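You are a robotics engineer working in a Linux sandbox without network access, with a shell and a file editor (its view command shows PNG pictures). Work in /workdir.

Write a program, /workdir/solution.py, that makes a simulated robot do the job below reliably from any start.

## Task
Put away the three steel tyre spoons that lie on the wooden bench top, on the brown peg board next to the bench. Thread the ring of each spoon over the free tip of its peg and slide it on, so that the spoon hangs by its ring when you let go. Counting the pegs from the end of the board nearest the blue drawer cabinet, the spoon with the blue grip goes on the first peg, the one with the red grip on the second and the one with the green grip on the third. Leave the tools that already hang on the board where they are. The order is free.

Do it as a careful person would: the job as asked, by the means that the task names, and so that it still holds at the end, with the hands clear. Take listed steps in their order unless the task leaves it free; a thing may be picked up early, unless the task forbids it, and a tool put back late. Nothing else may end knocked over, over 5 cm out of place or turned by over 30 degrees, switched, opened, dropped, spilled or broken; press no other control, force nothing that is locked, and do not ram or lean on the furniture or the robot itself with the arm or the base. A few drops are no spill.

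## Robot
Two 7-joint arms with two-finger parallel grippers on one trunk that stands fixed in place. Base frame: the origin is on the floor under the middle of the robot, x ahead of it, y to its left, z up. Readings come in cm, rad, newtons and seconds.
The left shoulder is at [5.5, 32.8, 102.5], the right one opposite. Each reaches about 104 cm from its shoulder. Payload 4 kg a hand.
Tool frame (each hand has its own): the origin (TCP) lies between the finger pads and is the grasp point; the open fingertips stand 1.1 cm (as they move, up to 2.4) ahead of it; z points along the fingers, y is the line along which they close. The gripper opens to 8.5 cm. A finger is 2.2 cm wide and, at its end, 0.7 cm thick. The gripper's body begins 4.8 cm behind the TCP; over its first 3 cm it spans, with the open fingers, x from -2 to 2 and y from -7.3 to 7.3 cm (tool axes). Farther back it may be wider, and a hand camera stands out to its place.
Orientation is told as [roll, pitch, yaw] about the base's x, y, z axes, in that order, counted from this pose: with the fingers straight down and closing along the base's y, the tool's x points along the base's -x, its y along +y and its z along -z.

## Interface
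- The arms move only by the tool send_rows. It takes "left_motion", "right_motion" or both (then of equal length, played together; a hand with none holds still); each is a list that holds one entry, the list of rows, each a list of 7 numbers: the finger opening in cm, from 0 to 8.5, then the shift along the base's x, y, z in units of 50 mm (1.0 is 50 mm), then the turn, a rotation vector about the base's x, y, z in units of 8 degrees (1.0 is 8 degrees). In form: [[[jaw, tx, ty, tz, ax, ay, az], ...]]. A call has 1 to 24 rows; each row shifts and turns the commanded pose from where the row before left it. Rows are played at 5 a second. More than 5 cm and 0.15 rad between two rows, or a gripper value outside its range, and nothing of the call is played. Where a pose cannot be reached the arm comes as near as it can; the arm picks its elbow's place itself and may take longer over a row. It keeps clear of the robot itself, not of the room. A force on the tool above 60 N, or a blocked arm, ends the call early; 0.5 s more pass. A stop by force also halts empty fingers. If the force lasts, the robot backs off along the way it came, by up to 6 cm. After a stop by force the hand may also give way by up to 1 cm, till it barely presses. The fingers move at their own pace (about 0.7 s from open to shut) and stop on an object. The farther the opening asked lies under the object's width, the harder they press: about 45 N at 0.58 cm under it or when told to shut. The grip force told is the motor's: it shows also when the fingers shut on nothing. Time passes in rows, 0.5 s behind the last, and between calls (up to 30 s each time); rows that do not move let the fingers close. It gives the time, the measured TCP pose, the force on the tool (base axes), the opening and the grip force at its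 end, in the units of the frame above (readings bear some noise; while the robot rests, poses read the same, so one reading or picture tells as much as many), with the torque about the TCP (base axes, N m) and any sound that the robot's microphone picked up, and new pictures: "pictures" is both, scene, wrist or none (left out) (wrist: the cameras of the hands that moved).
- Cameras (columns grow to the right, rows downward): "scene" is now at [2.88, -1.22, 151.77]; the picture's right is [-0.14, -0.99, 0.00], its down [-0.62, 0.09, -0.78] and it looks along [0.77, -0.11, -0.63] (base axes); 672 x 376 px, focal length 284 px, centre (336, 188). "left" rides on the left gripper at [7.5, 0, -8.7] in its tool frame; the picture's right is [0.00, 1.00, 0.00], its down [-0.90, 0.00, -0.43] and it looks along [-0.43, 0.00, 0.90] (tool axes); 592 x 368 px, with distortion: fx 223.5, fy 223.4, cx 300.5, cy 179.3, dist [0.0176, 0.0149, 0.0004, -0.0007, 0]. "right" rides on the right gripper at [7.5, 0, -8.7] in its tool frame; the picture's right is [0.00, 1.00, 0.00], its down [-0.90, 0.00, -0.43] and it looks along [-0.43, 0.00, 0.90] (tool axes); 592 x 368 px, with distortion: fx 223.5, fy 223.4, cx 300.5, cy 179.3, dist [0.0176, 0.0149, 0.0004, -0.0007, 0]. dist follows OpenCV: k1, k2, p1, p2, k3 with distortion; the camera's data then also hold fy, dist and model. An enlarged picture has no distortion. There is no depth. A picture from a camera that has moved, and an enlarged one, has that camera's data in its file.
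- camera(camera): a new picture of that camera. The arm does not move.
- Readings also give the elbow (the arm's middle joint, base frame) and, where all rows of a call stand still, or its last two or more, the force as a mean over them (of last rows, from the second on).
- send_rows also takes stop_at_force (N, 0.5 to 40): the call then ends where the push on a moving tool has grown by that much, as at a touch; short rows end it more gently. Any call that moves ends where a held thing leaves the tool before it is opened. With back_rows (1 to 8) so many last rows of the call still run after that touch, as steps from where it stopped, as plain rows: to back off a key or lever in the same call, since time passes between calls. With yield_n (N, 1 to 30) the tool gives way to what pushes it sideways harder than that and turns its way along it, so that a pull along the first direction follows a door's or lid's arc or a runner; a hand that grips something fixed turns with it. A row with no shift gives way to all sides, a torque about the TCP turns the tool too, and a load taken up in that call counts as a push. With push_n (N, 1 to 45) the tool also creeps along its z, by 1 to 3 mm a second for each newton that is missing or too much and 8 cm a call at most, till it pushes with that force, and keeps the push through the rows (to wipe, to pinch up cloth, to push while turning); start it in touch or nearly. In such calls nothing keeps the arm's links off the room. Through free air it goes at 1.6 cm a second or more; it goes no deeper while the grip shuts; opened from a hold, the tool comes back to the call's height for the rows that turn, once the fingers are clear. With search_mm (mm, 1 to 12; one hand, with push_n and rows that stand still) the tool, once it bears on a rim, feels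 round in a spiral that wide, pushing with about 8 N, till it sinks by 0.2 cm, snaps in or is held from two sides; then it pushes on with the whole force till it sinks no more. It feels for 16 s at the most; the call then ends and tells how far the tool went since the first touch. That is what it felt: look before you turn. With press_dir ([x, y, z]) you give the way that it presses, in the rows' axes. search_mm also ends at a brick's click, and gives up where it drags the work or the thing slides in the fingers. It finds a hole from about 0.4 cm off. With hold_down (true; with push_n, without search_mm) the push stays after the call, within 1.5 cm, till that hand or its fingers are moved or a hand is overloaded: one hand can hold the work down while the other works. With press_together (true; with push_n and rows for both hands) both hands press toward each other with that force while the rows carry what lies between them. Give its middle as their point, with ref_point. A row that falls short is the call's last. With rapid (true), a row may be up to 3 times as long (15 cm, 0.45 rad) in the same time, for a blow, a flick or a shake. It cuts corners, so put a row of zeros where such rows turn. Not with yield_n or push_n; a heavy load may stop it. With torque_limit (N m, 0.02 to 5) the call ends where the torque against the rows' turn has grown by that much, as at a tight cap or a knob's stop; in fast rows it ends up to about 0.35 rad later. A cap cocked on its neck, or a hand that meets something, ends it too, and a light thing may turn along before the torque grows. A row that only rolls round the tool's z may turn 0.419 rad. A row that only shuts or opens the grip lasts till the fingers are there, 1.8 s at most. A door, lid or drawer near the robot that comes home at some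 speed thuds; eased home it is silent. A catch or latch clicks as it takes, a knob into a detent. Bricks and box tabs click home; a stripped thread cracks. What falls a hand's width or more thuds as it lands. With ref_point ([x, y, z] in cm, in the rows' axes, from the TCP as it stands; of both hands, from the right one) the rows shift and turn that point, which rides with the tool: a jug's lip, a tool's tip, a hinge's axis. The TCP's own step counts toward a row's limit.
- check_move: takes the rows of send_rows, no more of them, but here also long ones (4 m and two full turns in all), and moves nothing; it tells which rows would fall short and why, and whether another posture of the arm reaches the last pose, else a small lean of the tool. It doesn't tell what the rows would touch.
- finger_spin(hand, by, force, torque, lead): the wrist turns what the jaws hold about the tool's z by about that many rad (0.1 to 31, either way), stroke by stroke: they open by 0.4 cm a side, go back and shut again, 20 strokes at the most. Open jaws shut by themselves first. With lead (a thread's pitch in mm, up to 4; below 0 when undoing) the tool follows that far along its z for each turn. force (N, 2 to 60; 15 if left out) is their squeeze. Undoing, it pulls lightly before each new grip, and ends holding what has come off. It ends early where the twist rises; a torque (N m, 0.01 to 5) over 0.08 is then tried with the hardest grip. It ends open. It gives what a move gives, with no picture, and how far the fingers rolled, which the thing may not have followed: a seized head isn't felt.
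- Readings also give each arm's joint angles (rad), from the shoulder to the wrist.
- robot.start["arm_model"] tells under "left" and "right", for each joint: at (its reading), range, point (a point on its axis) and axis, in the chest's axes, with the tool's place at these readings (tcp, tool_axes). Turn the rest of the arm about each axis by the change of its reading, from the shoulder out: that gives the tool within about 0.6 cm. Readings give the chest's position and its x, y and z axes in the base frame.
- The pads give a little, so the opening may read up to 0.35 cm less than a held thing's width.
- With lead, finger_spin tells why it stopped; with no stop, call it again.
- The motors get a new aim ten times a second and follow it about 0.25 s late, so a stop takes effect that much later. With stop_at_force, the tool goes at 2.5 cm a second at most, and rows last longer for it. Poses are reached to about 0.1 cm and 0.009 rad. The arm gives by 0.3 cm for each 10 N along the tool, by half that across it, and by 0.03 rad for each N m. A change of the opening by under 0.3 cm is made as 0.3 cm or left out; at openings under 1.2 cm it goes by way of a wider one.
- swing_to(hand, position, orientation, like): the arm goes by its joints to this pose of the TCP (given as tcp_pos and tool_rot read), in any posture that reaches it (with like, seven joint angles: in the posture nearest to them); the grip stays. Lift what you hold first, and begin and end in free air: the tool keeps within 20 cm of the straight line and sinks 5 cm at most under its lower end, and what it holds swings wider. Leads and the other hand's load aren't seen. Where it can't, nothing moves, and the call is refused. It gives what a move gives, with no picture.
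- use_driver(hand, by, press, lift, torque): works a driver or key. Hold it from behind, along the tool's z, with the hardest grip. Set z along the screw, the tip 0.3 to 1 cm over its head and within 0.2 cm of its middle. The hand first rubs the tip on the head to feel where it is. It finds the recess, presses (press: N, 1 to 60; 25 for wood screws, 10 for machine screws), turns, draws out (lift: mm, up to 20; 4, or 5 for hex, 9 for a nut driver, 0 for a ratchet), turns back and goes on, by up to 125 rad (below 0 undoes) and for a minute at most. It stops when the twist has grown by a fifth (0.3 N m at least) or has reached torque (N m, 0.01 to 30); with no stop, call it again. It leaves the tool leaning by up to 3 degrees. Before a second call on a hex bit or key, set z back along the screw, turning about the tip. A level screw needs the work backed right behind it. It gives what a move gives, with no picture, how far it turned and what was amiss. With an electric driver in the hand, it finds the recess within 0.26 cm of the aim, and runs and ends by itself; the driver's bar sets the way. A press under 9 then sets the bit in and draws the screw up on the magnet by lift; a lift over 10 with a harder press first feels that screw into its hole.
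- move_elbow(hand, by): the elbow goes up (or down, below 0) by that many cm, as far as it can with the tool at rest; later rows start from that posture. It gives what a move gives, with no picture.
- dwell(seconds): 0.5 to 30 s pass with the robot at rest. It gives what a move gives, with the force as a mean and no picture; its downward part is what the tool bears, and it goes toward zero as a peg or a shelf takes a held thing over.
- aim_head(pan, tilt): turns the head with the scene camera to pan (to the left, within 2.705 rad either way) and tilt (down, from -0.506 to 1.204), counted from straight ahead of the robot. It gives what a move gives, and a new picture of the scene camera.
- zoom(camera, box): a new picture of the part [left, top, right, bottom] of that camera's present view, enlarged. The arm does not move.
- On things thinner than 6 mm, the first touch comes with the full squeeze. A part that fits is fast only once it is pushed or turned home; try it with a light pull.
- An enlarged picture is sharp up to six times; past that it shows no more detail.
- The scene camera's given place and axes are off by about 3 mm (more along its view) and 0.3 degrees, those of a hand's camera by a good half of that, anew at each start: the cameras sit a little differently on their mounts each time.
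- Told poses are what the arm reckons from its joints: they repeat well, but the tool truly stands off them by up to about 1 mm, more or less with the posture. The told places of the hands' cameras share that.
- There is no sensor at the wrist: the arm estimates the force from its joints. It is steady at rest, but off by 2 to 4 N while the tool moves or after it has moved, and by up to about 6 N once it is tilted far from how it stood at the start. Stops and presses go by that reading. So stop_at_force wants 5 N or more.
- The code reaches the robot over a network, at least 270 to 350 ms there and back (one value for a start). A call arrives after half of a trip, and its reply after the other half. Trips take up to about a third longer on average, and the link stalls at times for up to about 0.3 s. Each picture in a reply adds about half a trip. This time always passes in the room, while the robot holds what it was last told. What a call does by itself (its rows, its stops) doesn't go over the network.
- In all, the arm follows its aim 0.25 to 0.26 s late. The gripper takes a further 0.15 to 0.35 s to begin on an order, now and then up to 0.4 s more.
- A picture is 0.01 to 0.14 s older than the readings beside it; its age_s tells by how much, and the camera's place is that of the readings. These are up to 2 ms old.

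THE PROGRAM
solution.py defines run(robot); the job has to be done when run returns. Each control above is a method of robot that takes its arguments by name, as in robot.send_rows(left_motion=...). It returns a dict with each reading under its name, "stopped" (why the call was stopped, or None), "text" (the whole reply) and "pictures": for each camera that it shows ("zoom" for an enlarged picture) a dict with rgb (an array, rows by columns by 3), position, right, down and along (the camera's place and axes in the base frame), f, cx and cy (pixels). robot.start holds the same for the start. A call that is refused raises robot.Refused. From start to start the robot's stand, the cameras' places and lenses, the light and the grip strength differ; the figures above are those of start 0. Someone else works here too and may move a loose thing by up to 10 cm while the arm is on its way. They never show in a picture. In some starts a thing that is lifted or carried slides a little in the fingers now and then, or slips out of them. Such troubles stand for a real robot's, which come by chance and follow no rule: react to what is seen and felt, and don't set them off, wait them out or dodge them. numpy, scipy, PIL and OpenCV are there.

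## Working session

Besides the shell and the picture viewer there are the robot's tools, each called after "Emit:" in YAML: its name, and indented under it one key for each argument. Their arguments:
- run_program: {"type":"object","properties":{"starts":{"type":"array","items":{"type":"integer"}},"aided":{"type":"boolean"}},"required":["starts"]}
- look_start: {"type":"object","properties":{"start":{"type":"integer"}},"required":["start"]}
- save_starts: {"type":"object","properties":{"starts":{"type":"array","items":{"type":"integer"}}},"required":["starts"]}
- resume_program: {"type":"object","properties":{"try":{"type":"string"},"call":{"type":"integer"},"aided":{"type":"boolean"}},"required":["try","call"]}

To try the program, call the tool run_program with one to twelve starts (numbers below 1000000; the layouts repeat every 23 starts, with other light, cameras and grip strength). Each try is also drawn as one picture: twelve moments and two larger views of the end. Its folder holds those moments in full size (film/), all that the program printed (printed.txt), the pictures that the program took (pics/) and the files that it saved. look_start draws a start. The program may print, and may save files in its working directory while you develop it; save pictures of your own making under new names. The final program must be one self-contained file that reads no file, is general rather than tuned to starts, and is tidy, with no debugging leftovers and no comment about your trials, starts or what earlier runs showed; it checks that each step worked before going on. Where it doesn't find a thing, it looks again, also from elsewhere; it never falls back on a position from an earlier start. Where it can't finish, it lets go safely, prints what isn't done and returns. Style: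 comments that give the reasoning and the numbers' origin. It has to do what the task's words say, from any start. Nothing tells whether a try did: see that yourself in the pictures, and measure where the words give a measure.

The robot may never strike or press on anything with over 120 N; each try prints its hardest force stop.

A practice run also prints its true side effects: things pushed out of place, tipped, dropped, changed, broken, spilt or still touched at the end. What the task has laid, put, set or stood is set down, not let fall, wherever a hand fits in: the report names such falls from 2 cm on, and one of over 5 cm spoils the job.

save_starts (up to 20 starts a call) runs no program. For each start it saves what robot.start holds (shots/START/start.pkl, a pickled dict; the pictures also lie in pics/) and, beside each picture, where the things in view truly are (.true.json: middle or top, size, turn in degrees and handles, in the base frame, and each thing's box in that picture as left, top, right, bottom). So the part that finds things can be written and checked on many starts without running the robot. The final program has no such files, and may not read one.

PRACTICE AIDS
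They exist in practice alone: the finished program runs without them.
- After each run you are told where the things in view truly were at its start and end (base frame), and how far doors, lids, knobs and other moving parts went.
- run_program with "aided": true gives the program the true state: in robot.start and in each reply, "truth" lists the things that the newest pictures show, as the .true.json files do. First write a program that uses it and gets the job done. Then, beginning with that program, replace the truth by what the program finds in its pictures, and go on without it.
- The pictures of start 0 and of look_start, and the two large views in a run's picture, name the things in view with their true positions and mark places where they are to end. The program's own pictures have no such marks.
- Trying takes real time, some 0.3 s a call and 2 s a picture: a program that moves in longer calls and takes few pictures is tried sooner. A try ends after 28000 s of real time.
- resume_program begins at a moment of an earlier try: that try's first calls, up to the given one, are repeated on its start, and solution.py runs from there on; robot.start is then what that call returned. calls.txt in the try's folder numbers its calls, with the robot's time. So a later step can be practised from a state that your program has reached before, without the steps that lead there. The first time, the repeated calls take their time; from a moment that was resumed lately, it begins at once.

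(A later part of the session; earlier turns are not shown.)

Emit:
run_program:
  starts: [8,4,11,13,14,16,17,18]

```text
start 8: the program ran to its end; ended at 1009 s after 460 calls; force stops 0; side effects: none; picture: runs/017_start8/film.png
truly, at the start (base frame, cm): kart tyre spoon middle [33.0, 1.9, 86.5], turned 0.0 degrees; third peg top [80.9, -54.1, 138.3], turned -90.0 degrees; kart tyre spoon middle [40.9, 22.0, 86.5], turned 90.0 degrees; second peg top [80.9, -45.5, 138.3], turned -90.0 degrees; kart tyre spoon middle [48.6, -3.0, 86.5], turned 90.0 degrees; first peg top [80.9, -36.9, 138.3], turned -90.0 degrees; shop rag middle [40.8, 40.2, 86.1], its own corners [[50.7, 29.8, 86.1], [51.3, 49.5, 86.1], [31.4, 50.2, 86.1], [30.8, 30.5, 86.1]], 100% lying open; green valve cap drawer middle [75.3, 31.5, 114.5], slid to 0.0 (shut 0.0, open 14.0); snap-in stem drawer middle [75.3, 31.5, 106.0], slid to 0.0 (shut 0.0, open 14.0); black valve cap drawer middle [75.3, 45.0, 114.5], slid to 0.0 (shut 0.0, open 14.0); seventy millimetre extension drawer middle [75.3, 45.0, 106.0], slid to -0.0 (shut 0.0, open 14.0); black bolt drawer middle [75.3, 31.5, 97.5], slid to 0.0 (shut 0.0, open 14.0); silver valve cap drawer middle [75.3, 18.0, 114.5], slid to 0.0 (shut 0.0, open 14.0); clamp-in stem drawer middle [75.3, 18.0, 106.0], slid to 0.0 (shut 0.0, open 14.0); chrome bolt drawer middle [75.3, 45.0, 97.5], slid to 0.0 (shut 0.0, open 14.0); wheel stud middle [74.9, 17.1, 98.1], turned -83.0 degrees
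truly, at the end (base frame, cm): kart tyre spoon middle [81.0, -54.1, 123.4], turned 90.0 degrees; third peg top [80.9, -54.1, 138.3], turned -90.0 degrees; kart tyre spoon middle [81.1, -45.5, 127.1], turned 90.0 degrees; second peg top [80.9, -45.5, 138.3], turned -90.0 degrees; kart tyre spoon middle [81.2, -36.9, 125.9], turned 90.0 degrees; first peg top [80.9, -36.9, 138.3], turned -90.0 degrees; shop rag middle [40.8, 40.2, 86.1], its own corners [[50.7, 29.8, 86.1], [51.3, 49.5, 86.1], [31.4, 50.2, 86.1], [30.8, 30.5, 86.1]], 100% lying open; hub nut spanner middle [81.5, -62.7, 122.3], turned -90.0 degrees; hub ring middle [38.0, 79.7, 86.5], turned -90.0 degrees; fifty millimetre extension drawer middle [75.3, -9.0, 114.5], slid to 0.0 (shut 0.0, open 14.0)
truly, parts that move: green valve cap drawer slides from 0 (shut) to 140 (open) mm: 0 at the start, 0 to 0 on the way, 0 at the end; snap-in stem drawer slides from 0 (shut) to 140 (open) mm: 0 at the start, 0 to 0 on the way, 0 at the end; black valve cap drawer slides from 0 (shut) to 140 (open) mm: 0 at the start, 0 to 0 on the way, 0 at the end; seventy millimetre extension drawer slides from 0 (shut) to 140 (open) mm: -0 at the start, -0 to -0 on the way, -0 at the end; black bolt drawer slides from 0 (shut) to 140 (open) mm: 0 at the start, 0 to 0 on the way, 0 at the end; silver valve cap drawer slides from 0 (shut) to 140 (open) mm: 0 at the start, 0 to 0 on the way, 0 at the end; clamp-in stem drawer slides from 0 (shut) to 140 (open) mm: 0 at the start, 0 to 0 on the way, 0 at the end; chrome bolt drawer slides from 0 (shut) to 140 (open) mm: 0 at the start, 0 to 0 on the way, 0 at the end
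red spoon: a move was stopped (stopped in row 4 (right hand): the held thing left the tool; the commanded pose is now the measured one)
red spoon: it doesn't show between the fingers
red spoon: a move was stopped (stopped in row 9 (right hand): the held thing left the tool; the commanded pose is now the measured one)
blue spoon: a move was stopped (stopped in row 4 (right hand): the held thing left the tool; the commanded pose is now the measured one)
blue spoon: a move was stopped (stopped in row 7 (right hand): the held thing left the tool; the commanded pose is now the measured one)
blue spoon: it doesn't show between the fingers
blue spoon: it doesn't show between the fingers
green spoon: a move was stopped (stopped in row 17 (right hand): the held thing left the tool; the commanded pose is now the measured one)
green spoon: a move was stopped (stopped in row 4 (right hand): the held thing left the tool; the commanded pose is now the measured one)
green spoon: a move was stopped (stopped in row 15 (right hand): the held thing left the tool; the commanded pose is now the measured one)
green spoon: a move was stopped (stopped in row 6 (right hand): the held thing left the tool; the commanded pose is now the measured one)
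green spoon: a move was stopped (stopped in row 14 (right hand): the held thing left the tool; the commanded pose is now the measured one)
green spoon: a move was stopped (stopped in row 3 (right hand): the held thing left the tool; the commanded pose is now the measured one)
green spoon: it doesn't show between the fingers
The blue spoon hangs on peg 1.
The red spoon hangs on peg 2.
The green spoon hangs on peg 3.

start 4: the program ran to its end; ended at 752 s after 362 calls; force stops 0; side effects: none; picture: runs/017_start4/film.png
truly, at the start (base frame, cm): kart tyre spoon middle [28.0, 1.9, 86.5], turned 0.0 degrees; kart tyre spoon middle [35.9, 22.0, 86.5], turned 90.0 degrees; second peg top [75.9, -45.5, 138.3], turned -90.0 degrees; kart tyre spoon middle [43.6, -3.0, 86.5], turned 90.0 degrees; first peg top [75.9, -36.9, 138.3], turned -90.0 degrees; shop rag middle [35.8, 40.2, 86.1], its own corners [[45.7, 29.8, 86.1], [46.3, 49.5, 86.1], [26.4, 50.2, 86.1], [25.8, 30.5, 86.1]], 100% lying open; green valve cap drawer middle [70.3, 31.5, 114.5], slid to 0.0 (shut 0.0, open 14.0); snap-in stem drawer middle [70.3, 31.5, 106.0], slid to 0.0 (shut 0.0, open 14.0); black valve cap drawer middle [70.3, 45.0, 114.5], slid to 0.0 (shut 0.0, open 14.0); seventy millimetre extension drawer middle [70.3, 45.0, 106.0], slid to -0.0 (shut 0.0, open 14.0); wheel bolt middle [69.8, 32.2, 97.8], turned -104.0 degrees; black bolt drawer middle [70.3, 31.5, 97.5], slid to 0.0 (shut 0.0, open 14.0); silver valve cap drawer middle [70.3, 18.0, 114.5], slid to 0.0 (shut 0.0, open 14.0); clamp-in stem drawer middle [70.3, 18.0, 106.0], slid to 0.0 (shut 0.0, open 14.0); wheel bolt middle [69.8, 45.4, 97.8], turned -90.0 degrees; chrome bolt drawer middle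 [70.3, 45.0, 97.5], slid to 0.0 (shut 0.0, open 14.0)
truly, at the end (base frame, cm): kart tyre spoon middle [76.2, -54.1, 123.4], turned 90.0 degrees; third peg top [75.9, -54.1, 138.3], turned -90.0 degrees; kart tyre spoon middle [76.2, -45.5, 127.1], turned 90.0 degrees; second peg top [75.9, -45.5, 138.3], turned -90.0 degrees; kart tyre spoon middle [76.3, -36.9, 125.9], turned 90.0 degrees; first peg top [75.9, -36.9, 138.3], turned -90.0 degrees; shop rag middle [35.8, 40.2, 86.1], its own corners [[45.7, 29.8, 86.1], [46.3, 49.5, 86.1], [26.4, 50.2, 86.1], [25.8, 30.5, 86.1]], 100% lying open; hub nut spanner middle [76.5, -62.7, 122.3], turned -90.0 degrees; hub ring middle [33.0, 79.7, 86.5], turned -90.0 degrees; fifty millimetre extension drawer middle [70.3, -9.0, 114.5], slid to 0.0 (shut 0.0, open 14.0); black valve cap drawer middle [70.3, 45.0, 114.5], slid to 0.0 (shut 0.0, open 14.0)
truly, parts that move: green valve cap drawer slides from 0 (shut) to 140 (open) mm: 0 at the start, 0 to 0 on the way, 0 at the end; snap-in stem drawer slides from 0 (shut) to 140 (open) mm: 0 at the start, 0 to 0 on the way, 0 at the end; black valve cap drawer slides from 0 (shut) to 140 (open) mm: 0 at the start, 0 to 0 on the way, 0 at the end; seventy millimetre extension drawer slides from 0 (shut) to 140 (open) mm: -0 at the start, -0 to -0 on the way, -0 at the end; black bolt drawer slides from 0 (shut) to 140 (open) mm: 0 at the start, 0 to 0 on the way, 0 at the end; silver valve cap drawer slides from 0 (shut) to 140 (open) mm: 0 at the start, 0 to 0 on the way, 0 at the end; clamp-in stem drawer slides from 0 (shut) to 140 (open) mm: 0 at the start, 0 to 0 on the way, 0 at the end; chrome bolt drawer slides from 0 (shut) to 140 (open) mm: 0 at the start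, 0 to 0 on the way, 0 at the end
red spoon: it no longer lies where it did
blue spoon: it doesn't show between the fingers
blue spoon: it doesn't show between the fingers
blue spoon: a move was stopped (stopped in row 13 (right hand): the held thing left the tool; the commanded pose is now the measured one)
blue spoon: it doesn't show between the fingers
blue spoon: it doesn't show between the fingers
blue spoon: it has slid too far in the fingers
green spoon: a move was stopped (stopped in row 4 (right hand): the held thing left the tool; the commanded pose is now the measured one)
green spoon: a move was stopped (stopped in row 4 (right hand): the held thing left the tool; the commanded pose is now the measured one)
green spoon: it doesn't show between the fingers
The blue spoon hangs on peg 1.
The red spoon hangs on peg 2.
The green spoon hangs on peg 3.

start 11: the program ran to its end; ended at 498 s after 238 calls; force stops 0; side effects: none; picture: runs/017_start11/film.png
truly, at the start (base frame, cm): kart tyre spoon middle [33.0, 1.9, 86.5], turned 0.0 degrees; third peg top [80.9, -54.1, 138.3], turned -90.0 degrees; kart tyre spoon middle [40.9, 22.0, 86.5], turned 90.0 degrees; second peg top [80.9, -45.5, 138.3], turned -90.0 degrees; kart tyre spoon middle [48.6, -3.0, 86.5], turned 90.0 degrees; first peg top [80.9, -36.9, 138.3], turned -90.0 degrees; shop rag middle [40.8, 40.2, 86.1], its own corners [[50.7, 29.8, 86.1], [51.3, 49.5, 86.1], [31.4, 50.2, 86.1], [30.8, 30.5, 86.1]], 100% lying open; green valve cap drawer middle [75.3, 31.5, 114.5], slid to 0.0 (shut 0.0, open 14.0); snap-in stem drawer middle [75.3, 31.5, 106.0], slid to 0.0 (shut 0.0, open 14.0); black valve cap drawer middle [75.3, 45.0, 114.5], slid to 0.0 (shut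 0.0, open 14.0); seventy millimetre extension drawer middle [75.3, 45.0, 106.0], slid to 0.0 (shut 0.0, open 14.0); black bolt drawer middle [75.3, 31.5, 97.5], slid to 0.0 (shut 0.0, open 14.0); silver valve cap drawer middle [75.3, 18.0, 114.5], slid to 0.0 (shut 0.0, open 14.0); clamp-in stem drawer middle [75.3, 18.0, 106.0], slid to 0.0 (shut 0.0, open 14.0); chrome bolt drawer middle [75.3, 45.0, 97.5], slid to 0.0 (shut 0.0, open 14.0); wheel stud middle [74.9, 17.1, 98.1], turned -83.0 degrees
truly, at the end (base frame, cm): kart tyre spoon middle [81.0, -54.1, 123.4], turned 90.0 degrees; third peg top [80.9, -54.1, 138.3], turned -90.0 degrees; kart tyre spoon middle [81.1, -45.5, 127.1], turned 90.0 degrees; second peg top [80.9, -45.5, 138.3], turned -90.0 degrees; kart tyre spoon middle [81.1, -36.9, 125.9], turned 90.0 degrees; first peg top [80.9, -36.9, 138.3], turned -90.0 degrees; shop rag middle [40.8, 40.2, 86.1], its own corners [[50.7, 29.8, 86.1], [51.3, 49.5, 86.1], [31.4, 50.2, 86.1], [30.8, 30.5, 86.1]], 100% lying open; hub nut spanner middle [81.5, -62.7, 122.3], turned -90.0 degrees; hub ring middle [38.0, 79.7, 86.5], turned -90.0 degrees; fifty millimetre extension drawer middle [75.3, -9.0, 114.5], slid to -0.0 (shut 0.0, open 14.0)
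truly, parts that move: green valve cap drawer slides from 0 (shut) to 140 (open) mm: 0 at the start, 0 to 0 on the way, 0 at the end; snap-in stem drawer slides from 0 (shut) to 140 (open) mm: 0 at the start, 0 to 0 on the way, 0 at the end; black valve cap drawer slides from 0 (shut) to 140 (open) mm: 0 at the start, 0 to 0 on the way, 0 at the end; seventy millimetre extension drawer slides from 0 (shut) to 140 (open) mm: 0 at the start, 0 to 0 on the way, 0 at the end; black bolt drawer slides from 0 (shut) to 140 (open) mm: 0 at the start, 0 to 0 on the way, 0 at the end; silver valve cap drawer slides from 0 (shut) to 140 (open) mm: 0 at the start, 0 to 0 on the way, 0 at the end; clamp-in stem drawer slides from 0 (shut) to 140 (open) mm: 0 at the start, 0 to 0 on the way, 0 at the end; chrome bolt drawer slides from 0 (shut) to 140 (open) mm: 0 at the start, 0 to 0 on the way, 0 at the end
red spoon: a move was stopped (stopped in row 8 (right hand): the held thing left the tool; the commanded pose is now the measured one)
blue spoon: it doesn't show between the fingers
green spoon: a move was stopped (stopped in row 4 (right hand): the held thing left the tool; the commanded pose is now the measured one)
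green spoon: it doesn't show between the fingers
green spoon: it doesn't show between the fingers
The blue spoon hangs on peg 1.
The red spoon hangs on peg 2.
The green spoon hangs on peg 3.

start 13: the program ran to its end; ended at 651 s after 309 calls; force stops 0; side effects: none; picture: runs/017_start13/film.png
truly, at the start (base frame, cm): kart tyre spoon middle [28.0, 1.9, 86.5], turned 0.0 degrees; kart tyre spoon middle [35.9, 22.0, 86.5], turned 90.0 degrees; second peg top [75.9, -45.5, 138.3], turned -90.0 degrees; kart tyre spoon middle [43.6, -3.0, 86.5], turned 90.0 degrees; first peg top [75.9, -36.9, 138.3], turned -90.0 degrees; shop rag middle [35.8, 40.2, 86.1], its own corners [[45.7, 29.8, 86.1], [46.3, 49.5, 86.1], [26.4, 50.2, 86.1], [25.8, 30.5, 86.1]], 100% lying open; green valve cap drawer middle [70.3, 31.5, 114.5], slid to 0.0 (shut 0.0, open 14.0); snap-in stem drawer middle [70.3, 31.5, 106.0], slid to 0.0 (shut 0.0, open 14.0); black valve cap drawer middle [70.3, 45.0, 114.5], slid to 0.0 (shut 0.0, open 14.0); seventy millimetre extension drawer middle [70.3, 45.0, 106.0], slid to 0.0 (shut 0.0, open 14.0); wheel bolt middle [69.8, 32.2, 97.8], turned -104.0 degrees; black bolt drawer middle [70.3, 31.5, 97.5], slid to 0.0 (shut 0.0, open 14.0); silver valve cap drawer middle [70.3, 18.0, 114.5], slid to 0.0 (shut 0.0, open 14.0); clamp-in stem drawer middle [70.3, 18.0, 106.0], slid to 0.0 (shut 0.0, open 14.0); wheel bolt middle [69.8, 45.4, 97.8], turned -90.0 degrees; chrome bolt drawer middle [70.3, 45.0, 97.5], slid to 0.0 (shut 0.0, open 14.0)
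truly, at the end (base frame, cm): kart tyre spoon middle [76.1, -54.1, 123.4], turned 90.0 degrees; third peg top [75.9, -54.1, 138.3], turned -90.0 degrees; kart tyre spoon middle [76.0, -45.5, 127.1], turned 90.0 degrees; second peg top [75.9, -45.5, 138.3], turned -90.0 degrees; kart tyre spoon middle [75.9, -36.9, 125.9], turned 90.0 degrees; first peg top [75.9, -36.9, 138.3], turned -90.0 degrees; shop rag middle [35.8, 40.2, 86.1], its own corners [[45.7, 29.8, 86.1], [46.3, 49.5, 86.1], [26.4, 50.2, 86.1], [25.8, 30.5, 86.1]], 100% lying open; hub nut spanner middle [76.5, -62.7, 122.3], turned -90.0 degrees; hub ring middle [33.0, 79.7, 86.5], turned -90.0 degrees; fifty millimetre extension drawer middle [70.3, -9.0, 114.5], slid to -0.0 (shut 0.0, open 14.0); black valve cap drawer middle [70.3, 45.0, 114.5], slid to 0.0 (shut 0.0, open 14.0)
truly, parts that move: green valve cap drawer slides from 0 (shut) to 140 (open) mm: 0 at the start, 0 to 0 on the way, 0 at the end; snap-in stem drawer slides from 0 (shut) to 140 (open) mm: 0 at the start, 0 to 0 on the way, 0 at the end; black valve cap drawer slides from 0 (shut) to 140 (open) mm: 0 at the start, 0 to 0 on the way, 0 at the end; seventy millimetre extension drawer slides from 0 (shut) to 140 (open) mm: 0 at the start, 0 to 0 on the way, 0 at the end; black bolt drawer slides from 0 (shut) to 140 (open) mm: 0 at the start, 0 to 0 on the way, 0 at the end; silver valve cap drawer slides from 0 (shut) to 140 (open) mm: 0 at the start, 0 to 0 on the way, 0 at the end; clamp-in stem drawer slides from 0 (shut) to 140 (open) mm: 0 at the start, 0 to 0 on the way, 0 at the end; chrome bolt drawer slides from 0 (shut) to 140 (open) mm: 0 at the start, 0 to 0 on the way, 0 at the end
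blue spoon: a move was stopped (stopped in row 4 (right hand): the held thing left the tool; the commanded pose is now the measured one)
blue spoon: it doesn't show between the fingers
blue spoon: it doesn't show between the fingers
green spoon: a move was stopped (stopped in row 1 (right hand): the held thing left the tool; the commanded pose is now the measured one)
green spoon: a move was stopped (stopped in row 10 (right hand): the held thing left the tool; the commanded pose is now the measured one)
green spoon: a move was stopped (stopped in row 4 (right hand): the held thing left the tool; the commanded pose is now the measured one)
green spoon: it doesn't show between the fingers
The blue spoon hangs on peg 1.
The red spoon hangs on peg 2.
The green spoon hangs on peg 3.

start 14: the program ran to its end; ended at 716 s after 341 calls; force stops 0; side effects: none; picture: runs/017_start14/film.png
truly, at the start (base frame, cm): kart tyre spoon middle [33.0, 1.9, 86.5], turned 0.0 degrees; third peg top [80.9, -54.1, 138.3], turned -90.0 degrees; kart tyre spoon middle [40.9, 22.0, 86.5], turned 90.0 degrees; second peg top [80.9, -45.5, 138.3], turned -90.0 degrees; kart tyre spoon middle [48.6, -3.0, 86.5], turned 90.0 degrees; first peg top [80.9, -36.9, 138.3], turned -90.0 degrees; shop rag middle [40.8, 40.2, 86.1], its own corners [[50.7, 29.8, 86.1], [51.3, 49.5, 86.1], [31.4, 50.2, 86.1], [30.8, 30.5, 86.1]], 100% lying open; green valve cap drawer middle [75.3, 31.5, 114.5], slid to 0.0 (shut 0.0, open 14.0); snap-in stem drawer middle [75.3, 31.5, 106.0], slid to 0.0 (shut 0.0, open 14.0); black valve cap drawer middle [75.3, 45.0, 114.5], slid to 0.0 (shut 0.0, open 14.0); seventy millimetre extension drawer middle [75.3, 45.0, 106.0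], slid to 0.0 (shut 0.0, open 14.0); black bolt drawer middle [75.3, 31.5, 97.5], slid to 0.0 (shut 0.0, open 14.0); silver valve cap drawer middle [75.3, 18.0, 114.5], slid to 0.0 (shut 0.0, open 14.0); clamp-in stem drawer middle [75.3, 18.0, 106.0], slid to 0.0 (shut 0.0, open 14.0); chrome bolt drawer middle [75.3, 45.0, 97.5], slid to 0.0 (shut 0.0, open 14.0); spare stud drawer middle [75.3, 18.0, 97.5], slid to 0.0 (shut 0.0, open 14.0)
truly, at the end (base frame, cm): kart tyre spoon middle [81.1, -54.1, 123.4], turned 90.0 degrees; third peg top [80.9, -54.1, 138.3], turned -90.0 degrees; kart tyre spoon middle [81.2, -45.5, 127.1], turned 90.0 degrees; second peg top [80.9, -45.5, 138.3], turned -90.0 degrees; kart tyre spoon middle [81.1, -36.9, 125.9], turned 90.0 degrees; first peg top [80.9, -36.9, 138.3], turned -90.0 degrees; shop rag middle [40.8, 40.2, 86.1], its own corners [[50.7, 29.8, 86.1], [51.3, 49.5, 86.1], [31.4, 50.2, 86.1], [30.8, 30.5, 86.1]], 100% lying open; hub nut spanner middle [81.5, -62.7, 122.3], turned -90.0 degrees; hub ring middle [38.0, 79.7, 86.5], turned -90.0 degrees; fifty millimetre extension drawer middle [75.3, -9.0, 114.5], slid to 0.0 (shut 0.0, open 14.0)
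truly, parts that move: green valve cap drawer slides from 0 (shut) to 140 (open) mm: 0 at the start, 0 to 0 on the way, 0 at the end; snap-in stem drawer slides from 0 (shut) to 140 (open) mm: 0 at the start, 0 to 0 on the way, 0 at the end; black valve cap drawer slides from 0 (shut) to 140 (open) mm: 0 at the start, 0 to 0 on the way, 0 at the end; seventy millimetre extension drawer slides from 0 (shut) to 140 (open) mm: 0 at the start, 0 to 0 on the way, 0 at the end; black bolt drawer slides from 0 (shut) to 140 (open) mm: 0 at the start, 0 to 0 on the way, 0 at the end; silver valve cap drawer slides from 0 (shut) to 140 (open) mm: 0 at the start, 0 to 0 on the way, 0 at the end; clamp-in stem drawer slides from 0 (shut) to 140 (open) mm: 0 at the start, 0 to 0 on the way, 0 at the end; chrome bolt drawer slides from 0 (shut) to 140 (open) mm: 0 at the start, 0 to 0 on the way, 0 at the end
red spoon: it sits too near the fingertips
red spoon: a move was stopped (stopped in row 4 (right hand): the held thing left the tool; the commanded pose is now the measured one)
blue spoon: it doesn't show between the fingers
blue spoon: it doesn't show between the fingers
green spoon: it doesn't show between the fingers
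green spoon: a move was stopped (stopped in row 12 (right hand): the held thing left the tool; the commanded pose is now the measured one)
green spoon: a move was stopped (stopped in row 3 (right hand): the held thing left the tool; the commanded pose is now the measured one)
green spoon: it doesn't show between the fingers
The blue spoon hangs on peg 1.
The red spoon hangs on peg 2.
The green spoon hangs on peg 3.

start 16: the program ran to its end; ended at 542 s after 254 calls; force stops 0; side effects: none; picture: runs/017_start16/film.png
truly, at the start (base frame, cm): kart tyre spoon middle [28.0, 1.9, 86.5], turned 0.0 degrees; kart tyre spoon middle [35.9, 22.0, 86.5], turned 90.0 degrees; second peg top [75.9, -45.5, 138.3], turned -90.0 degrees; kart tyre spoon middle [43.6, -3.0, 86.5], turned 90.0 degrees; first peg top [75.9, -36.9, 138.3], turned -90.0 degrees; shop rag middle [35.8, 40.2, 86.1], its own corners [[45.7, 29.8, 86.1], [46.3, 49.5, 86.1], [26.4, 50.2, 86.1], [25.8, 30.5, 86.1]], 100% lying open; green valve cap drawer middle [70.3, 31.5, 114.5], slid to 0.0 (shut 0.0, open 14.0); snap-in stem drawer middle [70.3, 31.5, 106.0], slid to 0.0 (shut 0.0, open 14.0); black valve cap drawer middle [70.3, 45.0, 114.5], slid to 0.0 (shut 0.0, open 14.0); seventy millimetre extension drawer middle [70.3, 45.0, 106.0], slid to 0.0 (shut 0.0, open 14.0); black bolt drawer middle [70.3, 31.5, 97.5], slid to 0.0 (shut 0.0, open 14.0); silver valve cap drawer middle [70.3, 18.0, 114.5], slid to 0.0 (shut 0.0, open 14.0); clamp-in stem drawer middle [70.3, 18.0, 106.0], slid to 0.0 (shut 0.0, open 14.0); wheel bolt middle [69.8, 45.4, 97.8], turned -90.0 degrees; chrome bolt drawer middle [70.3, 45.0, 97.5], slid to 0.0 (shut 0.0, open 14.0);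 spare stud drawer middle [70.3, 18.0, 97.5], slid to 0.0 (shut 0.0, open 14.0)
truly, at the end (base frame, cm): kart tyre spoon middle [76.0, -54.1, 123.4], turned 90.0 degrees; third peg top [75.9, -54.1, 138.3], turned -90.0 degrees; kart tyre spoon middle [76.1, -45.5, 127.1], turned 90.0 degrees; second peg top [75.9, -45.5, 138.3], turned -90.0 degrees; kart tyre spoon middle [76.3, -36.9, 125.9], turned 90.0 degrees; first peg top [75.9, -36.9, 138.3], turned -90.0 degrees; shop rag middle [35.8, 40.2, 86.1], its own corners [[45.7, 29.8, 86.1], [46.3, 49.5, 86.1], [26.4, 50.2, 86.1], [25.8, 30.5, 86.1]], 100% lying open; hub nut spanner middle [76.5, -62.7, 122.3], turned -90.0 degrees; hub ring middle [33.0, 79.7, 86.5], turned -90.0 degrees; fifty millimetre extension drawer middle [70.3, -9.0, 114.5], slid to 0.0 (shut 0.0, open 14.0); black valve cap drawer middle [70.3, 45.0, 114.5], slid to 0.0 (shut 0.0, open 14.0)
truly, parts that move: green valve cap drawer slides from 0 (shut) to 140 (open) mm: 0 at the start, 0 to 0 on the way, 0 at the end; snap-in stem drawer slides from 0 (shut) to 140 (open) mm: 0 at the start, 0 to 0 on the way, 0 at the end; black valve cap drawer slides from 0 (shut) to 140 (open) mm: 0 at the start, 0 to 0 on the way, 0 at the end; seventy millimetre extension drawer slides from 0 (shut) to 140 (open) mm: 0 at the start, 0 to 0 on the way, 0 at the end; black bolt drawer slides from 0 (shut) to 140 (open) mm: 0 at the start, 0 to 0 on the way, 0 at the end; silver valve cap drawer slides from 0 (shut) to 140 (open) mm: 0 at the start, 0 to 0 on the way, 0 at the end; clamp-in stem drawer slides from 0 (shut) to 140 (open) mm: 0 at the start, 0 to 0 on the way, 0 at the end; chrome bolt drawer slides from 0 (shut) to 140 (open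) mm: 0 at the start, 0 to 0 on the way, 0 at the end
red spoon: a move was stopped (stopped in row 4 (right hand): the held thing left the tool; the commanded pose is now the measured one)
blue spoon: a move was stopped (stopped in row 4 (right hand): the held thing left the tool; the commanded pose is now the measured one)
blue spoon: it sits too near the fingertips
blue spoon: a move was stopped (stopped in row 13 (right hand): the held thing left the tool; the commanded pose is now the measured one)
green spoon: a move was stopped (stopped in row 9 (right hand): the held thing left the tool; the commanded pose is now the measured one)
green spoon: it doesn't show between the fingers
The blue spoon hangs on peg 1.
The red spoon hangs on peg 2.
The green spoon hangs on peg 3.

start 17: the program ran to its end; ended at 274 s after 130 calls; force stops 0; side effects: none; picture: runs/017_start17/film.png
truly, at the start (base frame, cm): kart tyre spoon middle [33.0, 1.9, 86.5], turned 0.0 degrees; third peg top [80.9, -54.1, 138.3], turned -90.0 degrees; kart tyre spoon middle [40.9, 22.0, 86.5], turned 90.0 degrees; second peg top [80.9, -45.5, 138.3], turned -90.0 degrees; kart tyre spoon middle [48.6, -3.0, 86.5], turned 90.0 degrees; first peg top [80.9, -36.9, 138.3], turned -90.0 degrees; shop rag middle [40.8, 40.2, 86.1], its own corners [[50.7, 29.8, 86.1], [51.3, 49.5, 86.1], [31.4, 50.2, 86.1], [30.8, 30.5, 86.1]], 100% lying open; green valve cap drawer middle [75.3, 31.5, 114.5], slid to 0.0 (shut 0.0, open 14.0); snap-in stem drawer middle [75.3, 31.5, 106.0], slid to 0.0 (shut 0.0, open 14.0); black valve cap drawer middle [75.3, 45.0, 114.5], slid to 0.0 (shut 0.0, open 14.0); seventy millimetre extension drawer middle [75.3, 45.0, 106.0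], slid to 0.0 (shut 0.0, open 14.0); black bolt drawer middle [75.3, 31.5, 97.5], slid to 0.0 (shut 0.0, open 14.0); silver valve cap drawer middle [75.3, 18.0, 114.5], slid to 0.0 (shut 0.0, open 14.0); clamp-in stem drawer middle [75.3, 18.0, 106.0], slid to 0.0 (shut 0.0, open 14.0); chrome bolt drawer middle [75.3, 45.0, 97.5], slid to 0.0 (shut 0.0, open 14.0); spare stud drawer middle [75.3, 18.0, 97.5], slid to 0.0 (shut 0.0, open 14.0)
truly, at the end (base frame, cm): kart tyre spoon middle [81.2, -54.1, 123.4], turned 90.0 degrees; third peg top [80.9, -54.1, 138.3], turned -90.0 degrees; kart tyre spoon middle [81.1, -45.5, 127.1], turned 90.0 degrees; second peg top [80.9, -45.5, 138.3], turned -90.0 degrees; kart tyre spoon middle [81.2, -36.9, 125.9], turned 91.0 degrees; first peg top [80.9, -36.9, 138.3], turned -90.0 degrees; shop rag middle [40.8, 40.2, 86.1], its own corners [[50.7, 29.8, 86.1], [51.3, 49.5, 86.1], [31.4, 50.2, 86.1], [30.8, 30.5, 86.1]], 100% lying open; hub nut spanner middle [81.5, -62.7, 122.3], turned -90.0 degrees; hub ring middle [38.0, 79.7, 86.5], turned -90.0 degrees; fifty millimetre extension drawer middle [75.3, -9.0, 114.5], slid to 0.0 (shut 0.0, open 14.0)
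truly, parts that move: green valve cap drawer slides from 0 (shut) to 140 (open) mm: 0 at the start, 0 to 0 on the way, 0 at the end; snap-in stem drawer slides from 0 (shut) to 140 (open) mm: 0 at the start, 0 to 0 on the way, 0 at the end; black valve cap drawer slides from 0 (shut) to 140 (open) mm: 0 at the start, 0 to 0 on the way, 0 at the end; seventy millimetre extension drawer slides from 0 (shut) to 140 (open) mm: 0 at the start, 0 to 0 on the way, 0 at the end; black bolt drawer slides from 0 (shut) to 140 (open) mm: 0 at the start, 0 to 0 on the way, 0 at the end; silver valve cap drawer slides from 0 (shut) to 140 (open) mm: 0 at the start, 0 to 0 on the way, 0 at the end; clamp-in stem drawer slides from 0 (shut) to 140 (open) mm: 0 at the start, 0 to 0 on the way, 0 at the end; chrome bolt drawer slides from 0 (shut) to 140 (open) mm: 0 at the start, 0 to 0 on the way, 0 at the end
The blue spoon hangs on peg 1.
The red spoon hangs on peg 2.
The green spoon hangs on peg 3.

start 18: the program ran to its end; ended at 296 s after 145 calls; force stops 0; side effects: none; picture: runs/017_start18/film.png
truly, at the start (base frame, cm): kart tyre spoon middle [28.0, 1.9, 86.5], turned 0.0 degrees; third peg top [75.9, -54.1, 138.3], turned -90.0 degrees; kart tyre spoon middle [35.9, 22.0, 86.5], turned 90.0 degrees; second peg top [75.9, -45.5, 138.3], turned -90.0 degrees; kart tyre spoon middle [43.6, -3.0, 86.5], turned 90.0 degrees; first peg top [75.9, -36.9, 138.3], turned -90.0 degrees; shop rag middle [35.8, 40.2, 86.1], its own corners [[45.7, 29.8, 86.1], [46.3, 49.5, 86.1], [26.4, 50.2, 86.1], [25.8, 30.5, 86.1]], 100% lying open; green valve cap drawer middle [70.3, 31.5, 114.5], slid to 0.0 (shut 0.0, open 14.0); snap-in stem drawer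 middle [70.3, 31.5, 106.0], slid to 0.0 (shut 0.0, open 14.0); black valve cap drawer middle [70.3, 45.0, 114.5], slid to 0.0 (shut 0.0, open 14.0); seventy millimetre extension drawer middle [70.3, 45.0, 106.0], slid to -0.0 (shut 0.0, open 14.0); black bolt drawer middle [70.3, 31.5, 97.5], slid to 0.0 (shut 0.0, open 14.0); silver valve cap drawer middle [70.3, 18.0, 114.5], slid to 0.0 (shut 0.0, open 14.0); clamp-in stem drawer middle [70.3, 18.0, 106.0], slid to 0.0 (shut 0.0, open 14.0); wheel bolt middle [69.8, 45.4, 97.8], turned -90.0 degrees; chrome bolt drawer middle [70.3, 45.0, 97.5], slid to 0.0 (shut 0.0, open 14.0)
truly, at the end (base frame, cm): kart tyre spoon middle [76.1, -54.1, 123.4], turned 90.0 degrees; third peg top [75.9, -54.1, 138.3], turned -90.0 degrees; kart tyre spoon middle [76.1, -45.5, 127.1], turned 90.0 degrees; second peg top [75.9, -45.5, 138.3], turned -90.0 degrees; kart tyre spoon middle [76.1, -36.9, 125.9], turned 90.0 degrees; first peg top [75.9, -36.9, 138.3], turned -90.0 degrees; shop rag middle [35.8, 40.2, 86.1], its own corners [[45.7, 29.8, 86.1], [46.3, 49.5, 86.1], [26.4, 50.2, 86.1], [25.8, 30.5, 86.1]], 100% lying open; hub nut spanner middle [76.5, -62.7, 122.3], turned -90.0 degrees; hub ring middle [33.0, 79.7, 86.5], turned -90.0 degrees; fifty millimetre extension drawer middle [70.3, -9.0, 114.5], slid to 0.0 (shut 0.0, open 14.0); black valve cap drawer middle [70.3, 45.0, 114.5], slid to 0.0 (shut 0.0, open 14.0)
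truly, parts that move: green valve cap drawer slides from 0 (shut) to 140 (open) mm: 0 at the start, 0 to 0 on the way, 0 at the end; snap-in stem drawer slides from 0 (shut) to 140 (open) mm: 0 at the start, 0 to 0 on the way, 0 at the end; black valve cap drawer slides from 0 (shut) to 140 (open) mm: 0 at the start, 0 to 0 on the way, 0 at the end; seventy millimetre extension drawer slides from 0 (shut) to 140 (open) mm: -0 at the start, -0 to -0 on the way, -0 at the end; black bolt drawer slides from 0 (shut) to 140 (open) mm: 0 at the start, 0 to 0 on the way, 0 at the end; silver valve cap drawer slides from 0 (shut) to 140 (open) mm: 0 at the start, 0 to 0 on the way, 0 at the end; clamp-in stem drawer slides from 0 (shut) to 140 (open) mm: 0 at the start, 0 to 0 on the way, 0 at the end; chrome bolt drawer slides from 0 (shut) to 140 (open) mm: 0 at the start, 0 to 0 on the way, 0 at the end
red spoon: a move was stopped (stopped in row 4 (right hand): the held thing left the tool; the commanded pose is now the measured one)
The blue spoon hangs on peg 1.
The red spoon hangs on peg 2.
The green spoon hangs on peg 3.
```

```bash
cd /workdir; cat dev/land.py; python3 dev/land.py runs/017_start* 2>&1 | cut -c1-200
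```

```text
import re,sys
for d in sys.argv[1:]:
    L=open(d+'/log.txt').read().split('\n')
    mb=[l for l in L if l.strip().startswith('bench')][0]
    print(d, re.findall(r'float64\((\d+\.\d)',mb), mb.split(')) ')[-1][:24])
    for i,l in enumerate(L):
        if 'left the tool' in l and l[0].isdigit():
            m=re.match(r'(\d+) \w+ (\w) [\d.]+ \[(.*?)\].*in row (\d+)',l)
            prev=[x for x in L[:i] if x[:1].isdigit() and 'send_rows' in x][-1]
            pz=re.match(r'\d+ \w+ \w [\d.]+ \[(.*?)\]',prev)[1]
            nx=[x for x in L[i:] if 'locate' in x]
            print('  ',m[1],m[2],'from',pz,'at',m[3],'row',m[4],'->',re.sub(r"array|[()']| +(?= )",'',nx[0])[10:] if nx else '')
runs/017_start11 ['67.4'] [ 44.4   10.21 132.  ] [
   43 r from 44.42, 10.24, 92.4 at 44.47, 10.13, 101.16 row 8 -> ed] -> ring, [55.23, 18.82, 86.65], u, [0.69, 0.73, 0. ]
   148 r from 33.1, -3.75, 88.41 at 33.07, -3.72, 92.41 row 4 -> reen] -> ring, [ 33.29, -11.81, 86.69], u, [ 0.01, -1. , 0. ]
runs/017_start13 ['63.1'] [ 40.13  13.72 132.  ] [
   76 r from 40.24, 13.73, 105.35 at 40.25, 13.71, 106.1 row 4 -> lue] -> ring, [56.88, 35.1 , 86.7 ], u, [0.58, 0.81, 0. ]
   204 r from 40.23, 13.73, 92.42 at 40.15, 13.68, 92.42 row 1 -> reen] -> ring, [46.16, 21.03, 86.78], u, [0.6, 0.8, 0. ]
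   221 r from 40.1, 13.7, 92.33 at 40.15, 13.65, 108.51 row 10 -> reen] -> ring, [49.5 , 25.88, 86.8 ], u, [0.59, 0.81, 0. ]
   235 r from 43.35, 18.56, 88.4 at 43.33, 18.58, 92.4 row 4 -> reen] -> ring, [49.1 , 26.31, 86.8 ], u, [0.58, 0.81, 0. ]
runs/017_start14 ['67.6'] [ 44.65   9.95 132.  ] [
   66 r from 44.17, 9.78, 88.4 at 44.19, 9.81, 92.45 row 4 -> ed] -> ring, [50.02, 16.04, 86.49], u, [0.71, 0.71, 0. ]
   234 r from 44.62, 9.9, 92.32 at 44.61, 10.01, 109.75 row 12 -> reen] -> ring, [58.41, 24.8 , 86.7 ], u, [0.69, 0.73, 0. ]
   249 r from 49.71, 15.84, 88.38 at 49.72, 15.89, 89.91 row 3 -> reen] -> ring, [58.06, 25.06, 86.7 ], u, [0.68, 0.74, 0. ]
runs/017_start16 ['62.8'] [ 39.87  13.87 132.  ] [
   41 r from 37.75, 22.07, 88.45 at 37.78, 22.01, 92.49 row 4 -> ed] -> ring, [45.94, 21.96, 86.57], u, [ 1. , -0.04, 0. ]
   88 r from 46.76, -2.87, 88.46 at 46.8, -2.88, 92.46 row 4 -> lue] -> ring, [55.15, -2.52, 86.54], u, [ 1. , -0.01, 0. ]
   111 r from 39.9, 13.9, 93.42 at 39.91, 13.91, 89.41 row 6 -> lue] -> ring, [43.13, 21.42, 86.55], u, [0.53, 0.85, 0. ]
   129 r from 39.89, 13.86, 92.34 at 39.82, 13.84, 105.77 row 13 -> lue] -> ring, [48.37, 30.25, 86.6 ], u, [0.27, 0.96, 0. ]
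   180 r from 39.86, 13.9, 92.34 at 39.96, 13.91, 107.33 row 9 -> reen] -> ring, [47.26, 24.26, 86.65], u, [0.59, 0.81, 0. ]
runs/017_start17 ['67.5'] [ 44.37  10.2  132.  ] [
runs/017_start18 ['62.5'] [ 39.54  14.13 132.  ] [
   41 r from 37.83, 22.27, 88.4 at 37.82, 22.26, 92.37 row 4 -> ed] -> ring, [45.88, 21.38, 86.55], u, [ 0.99, -0.11, 0. ]
runs/017_start4 ['62.6'] [ 39.65  14.02 132.  ] [
   144 r from 39.7, 13.98, 92.31 at 39.62, 13.98, 105.94 row 13 -> lue] -> ring, [50.24, 27.74, 86.53], u, [0.67, 0.74, 0. ]
   282 r from 27.89, -3.95, 88.41 at 27.86, -3.93, 92.48 row 4 -> reen] -> ring, [ 28.16, -12. , 86.61], u, [ 0.02, -1. , 0. ]
   297 r from 27.98, -4.06, 88.43 at 27.95, -3.99, 92.48 row 4 -> reen] -> ring, [ 27.91, -11.97, 86.61], u, [ 0.03, -1. , 0. ]
runs/017_start8 ['67.9'] [ 44.96   9.64 132.  ] [
   41 r from 42.88, 22.2, 88.5 at 42.86, 22.21, 92.38 row 4 -> ed] -> ring, [51.83, 22.02, 86.7 ], u, [ 1. , -0.04, 0. ]
   85 r from 44.98, 9.66, 92.39 at 44.9, 9.65, 102.36 row 9 -> ed] -> ring, [53.54, 17.84, 86.69], u, [0.68, 0.73, 0. ]
   132 r from 51.16, -2.76, 88.41 at 51.13, -2.8, 92.43 row 4 -> lue] -> ring, [60.94, -2.88, 86.68], u, [ 1. , -0.01, 0. ]
   148 r from 51.12, -2.55, 92.43 at 45.52, 8.43, 92.36 row 7 -> lue] -> ring, [56.18, 9.2 , 86.47], u, [0.88, 0.47, 0. ]
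   263 r from 45.02, 9.67, 92.39 at 44.94, 9.58, 111.39 row 17 -> reen] -> ring, [64.98, 28.81, 86.76], u, [0.8, 0.6, 0. ]
   298 r from 44.77, 9.65, 88.47 at 44.74, 9.69, 92.46 row 4 -> reen] -> ring, [50.97, 16.12, 86.77], u, [0.69, 0.72, 0. ]
   315 r from 44.97, 9.65, 92.37 at 44.97, 9.61, 110.78 row 15 -> reen] -> ring, [62.03, 25.1 , 86.77], u, [0.72, 0.69, 0. ]
   332 r from 50.99, 15.7, 89.93 at 44.34, 8.85, 90.51 row 6 -> reen] -> ring, [58.43, 22.01, 86.77], u, [0.7 , 0.71, 0. ]
   349 r from 44.99, 9.59, 92.36 at 44.96, 9.72, 110.59 row 14 -> reen] -> ring, [62.04, 26.39, 86.76], u, [0.69, 0.72, 0. ]
   366 r from 51.43, 16.45, 88.44 at 51.42, 16.48, 89.95 row 3 -> reen] -> ring, [61.92, 26.45, 86.76], u, [0.7 , 0.71, 0. ]
```

```bash
cd /workdir; cat dev/caught.py; python3 dev/caught.py runs/017_start* 2>&1 | cut -c1-200
```

```text
import re,sys,pickle,cv2,numpy as np
ims=[]
for d in sys.argv[1:]:
    L=open(d+'/log.txt').read().split('\n')
    for i,l in enumerate(L):
        if l.startswith('>>') and ('slid too far' in l or "show between" in l):
            n=[int(x.split()[0]) for x in L[:i] if re.match(r'\d+ camera',x)][-1]
            o=pickle.load(open(f'{d}/{n:03d}.pkl','rb')); im=o['pictures']['right']['rgb'][20:368,126:474].copy()
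            cv2.putText(im,f"{d[5:]} {n} w{o['right_opening']}",(3,14),0,.5,(255,255,0),1); ims.append(cv2.resize(im,(330,330)))
            print(d,n,o['right_tcp_pos'],o['right_opening'],L[i-1][:60] if 'in_hand' in L[i-1] else '-')
while len(ims)%4: ims.append(ims[0]*0)
cv2.imwrite('/tmp/a.png',np.vstack([np.hstack(ims[k:k+4]) for k in range(0,len(ims),4)])[...,::-1])
runs/017_start11 94 [44.41, 10.08, 132.0] 2.44 -
runs/017_start11 167 [44.42, 10.28, 131.97] 2.48 -
runs/017_start11 192 [44.41, 10.22, 132.01] 2.24 -
runs/017_start13 115 [40.05, 13.72, 132.05] 2.28 -
runs/017_start13 147 [63.07, -37.08, 130.23] 2.28 -
runs/017_start13 259 [62.92, -54.04, 130.07] 2.31 -
runs/017_start14 125 [68.02, -36.85, 130.83] 2.31 -
runs/017_start14 153 [44.68, 10.01, 132.11] 2.24 -
runs/017_start14 211 [44.63, 9.94, 132.08] 2.44 -
runs/017_start14 293 [68.08, -54.12, 130.64] 2.31 -
runs/017_start16 203 [62.99, -54.06, 130.36] 2.27 -
runs/017_start4 87 [39.72, 13.95, 132.06] 2.42 -
runs/017_start4 119 [63.12, -36.79, 130.46] 2.26 -
runs/017_start4 169 [62.61, -36.73, 130.91] 2.3 -
runs/017_start4 202 [63.09, -36.7, 130.76] 2.22 -
runs/017_start4 229 [39.66, 14.05, 132.07] 2.38     in_hand [3.42 0.1  0.85] tilt -3.4 creep -1.22
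runs/017_start4 316 [39.59, 13.97, 132.12] 2.26 -
runs/017_start8 61 [45.0, 9.72, 131.9] 2.32 -
runs/017_start8 173 [68.11, -36.7, 130.34] 2.32 -
runs/017_start8 206 [68.15, -36.88, 130.58] 2.28 -
runs/017_start8 410 [67.97, -53.98, 130.35] 2.28 -
```

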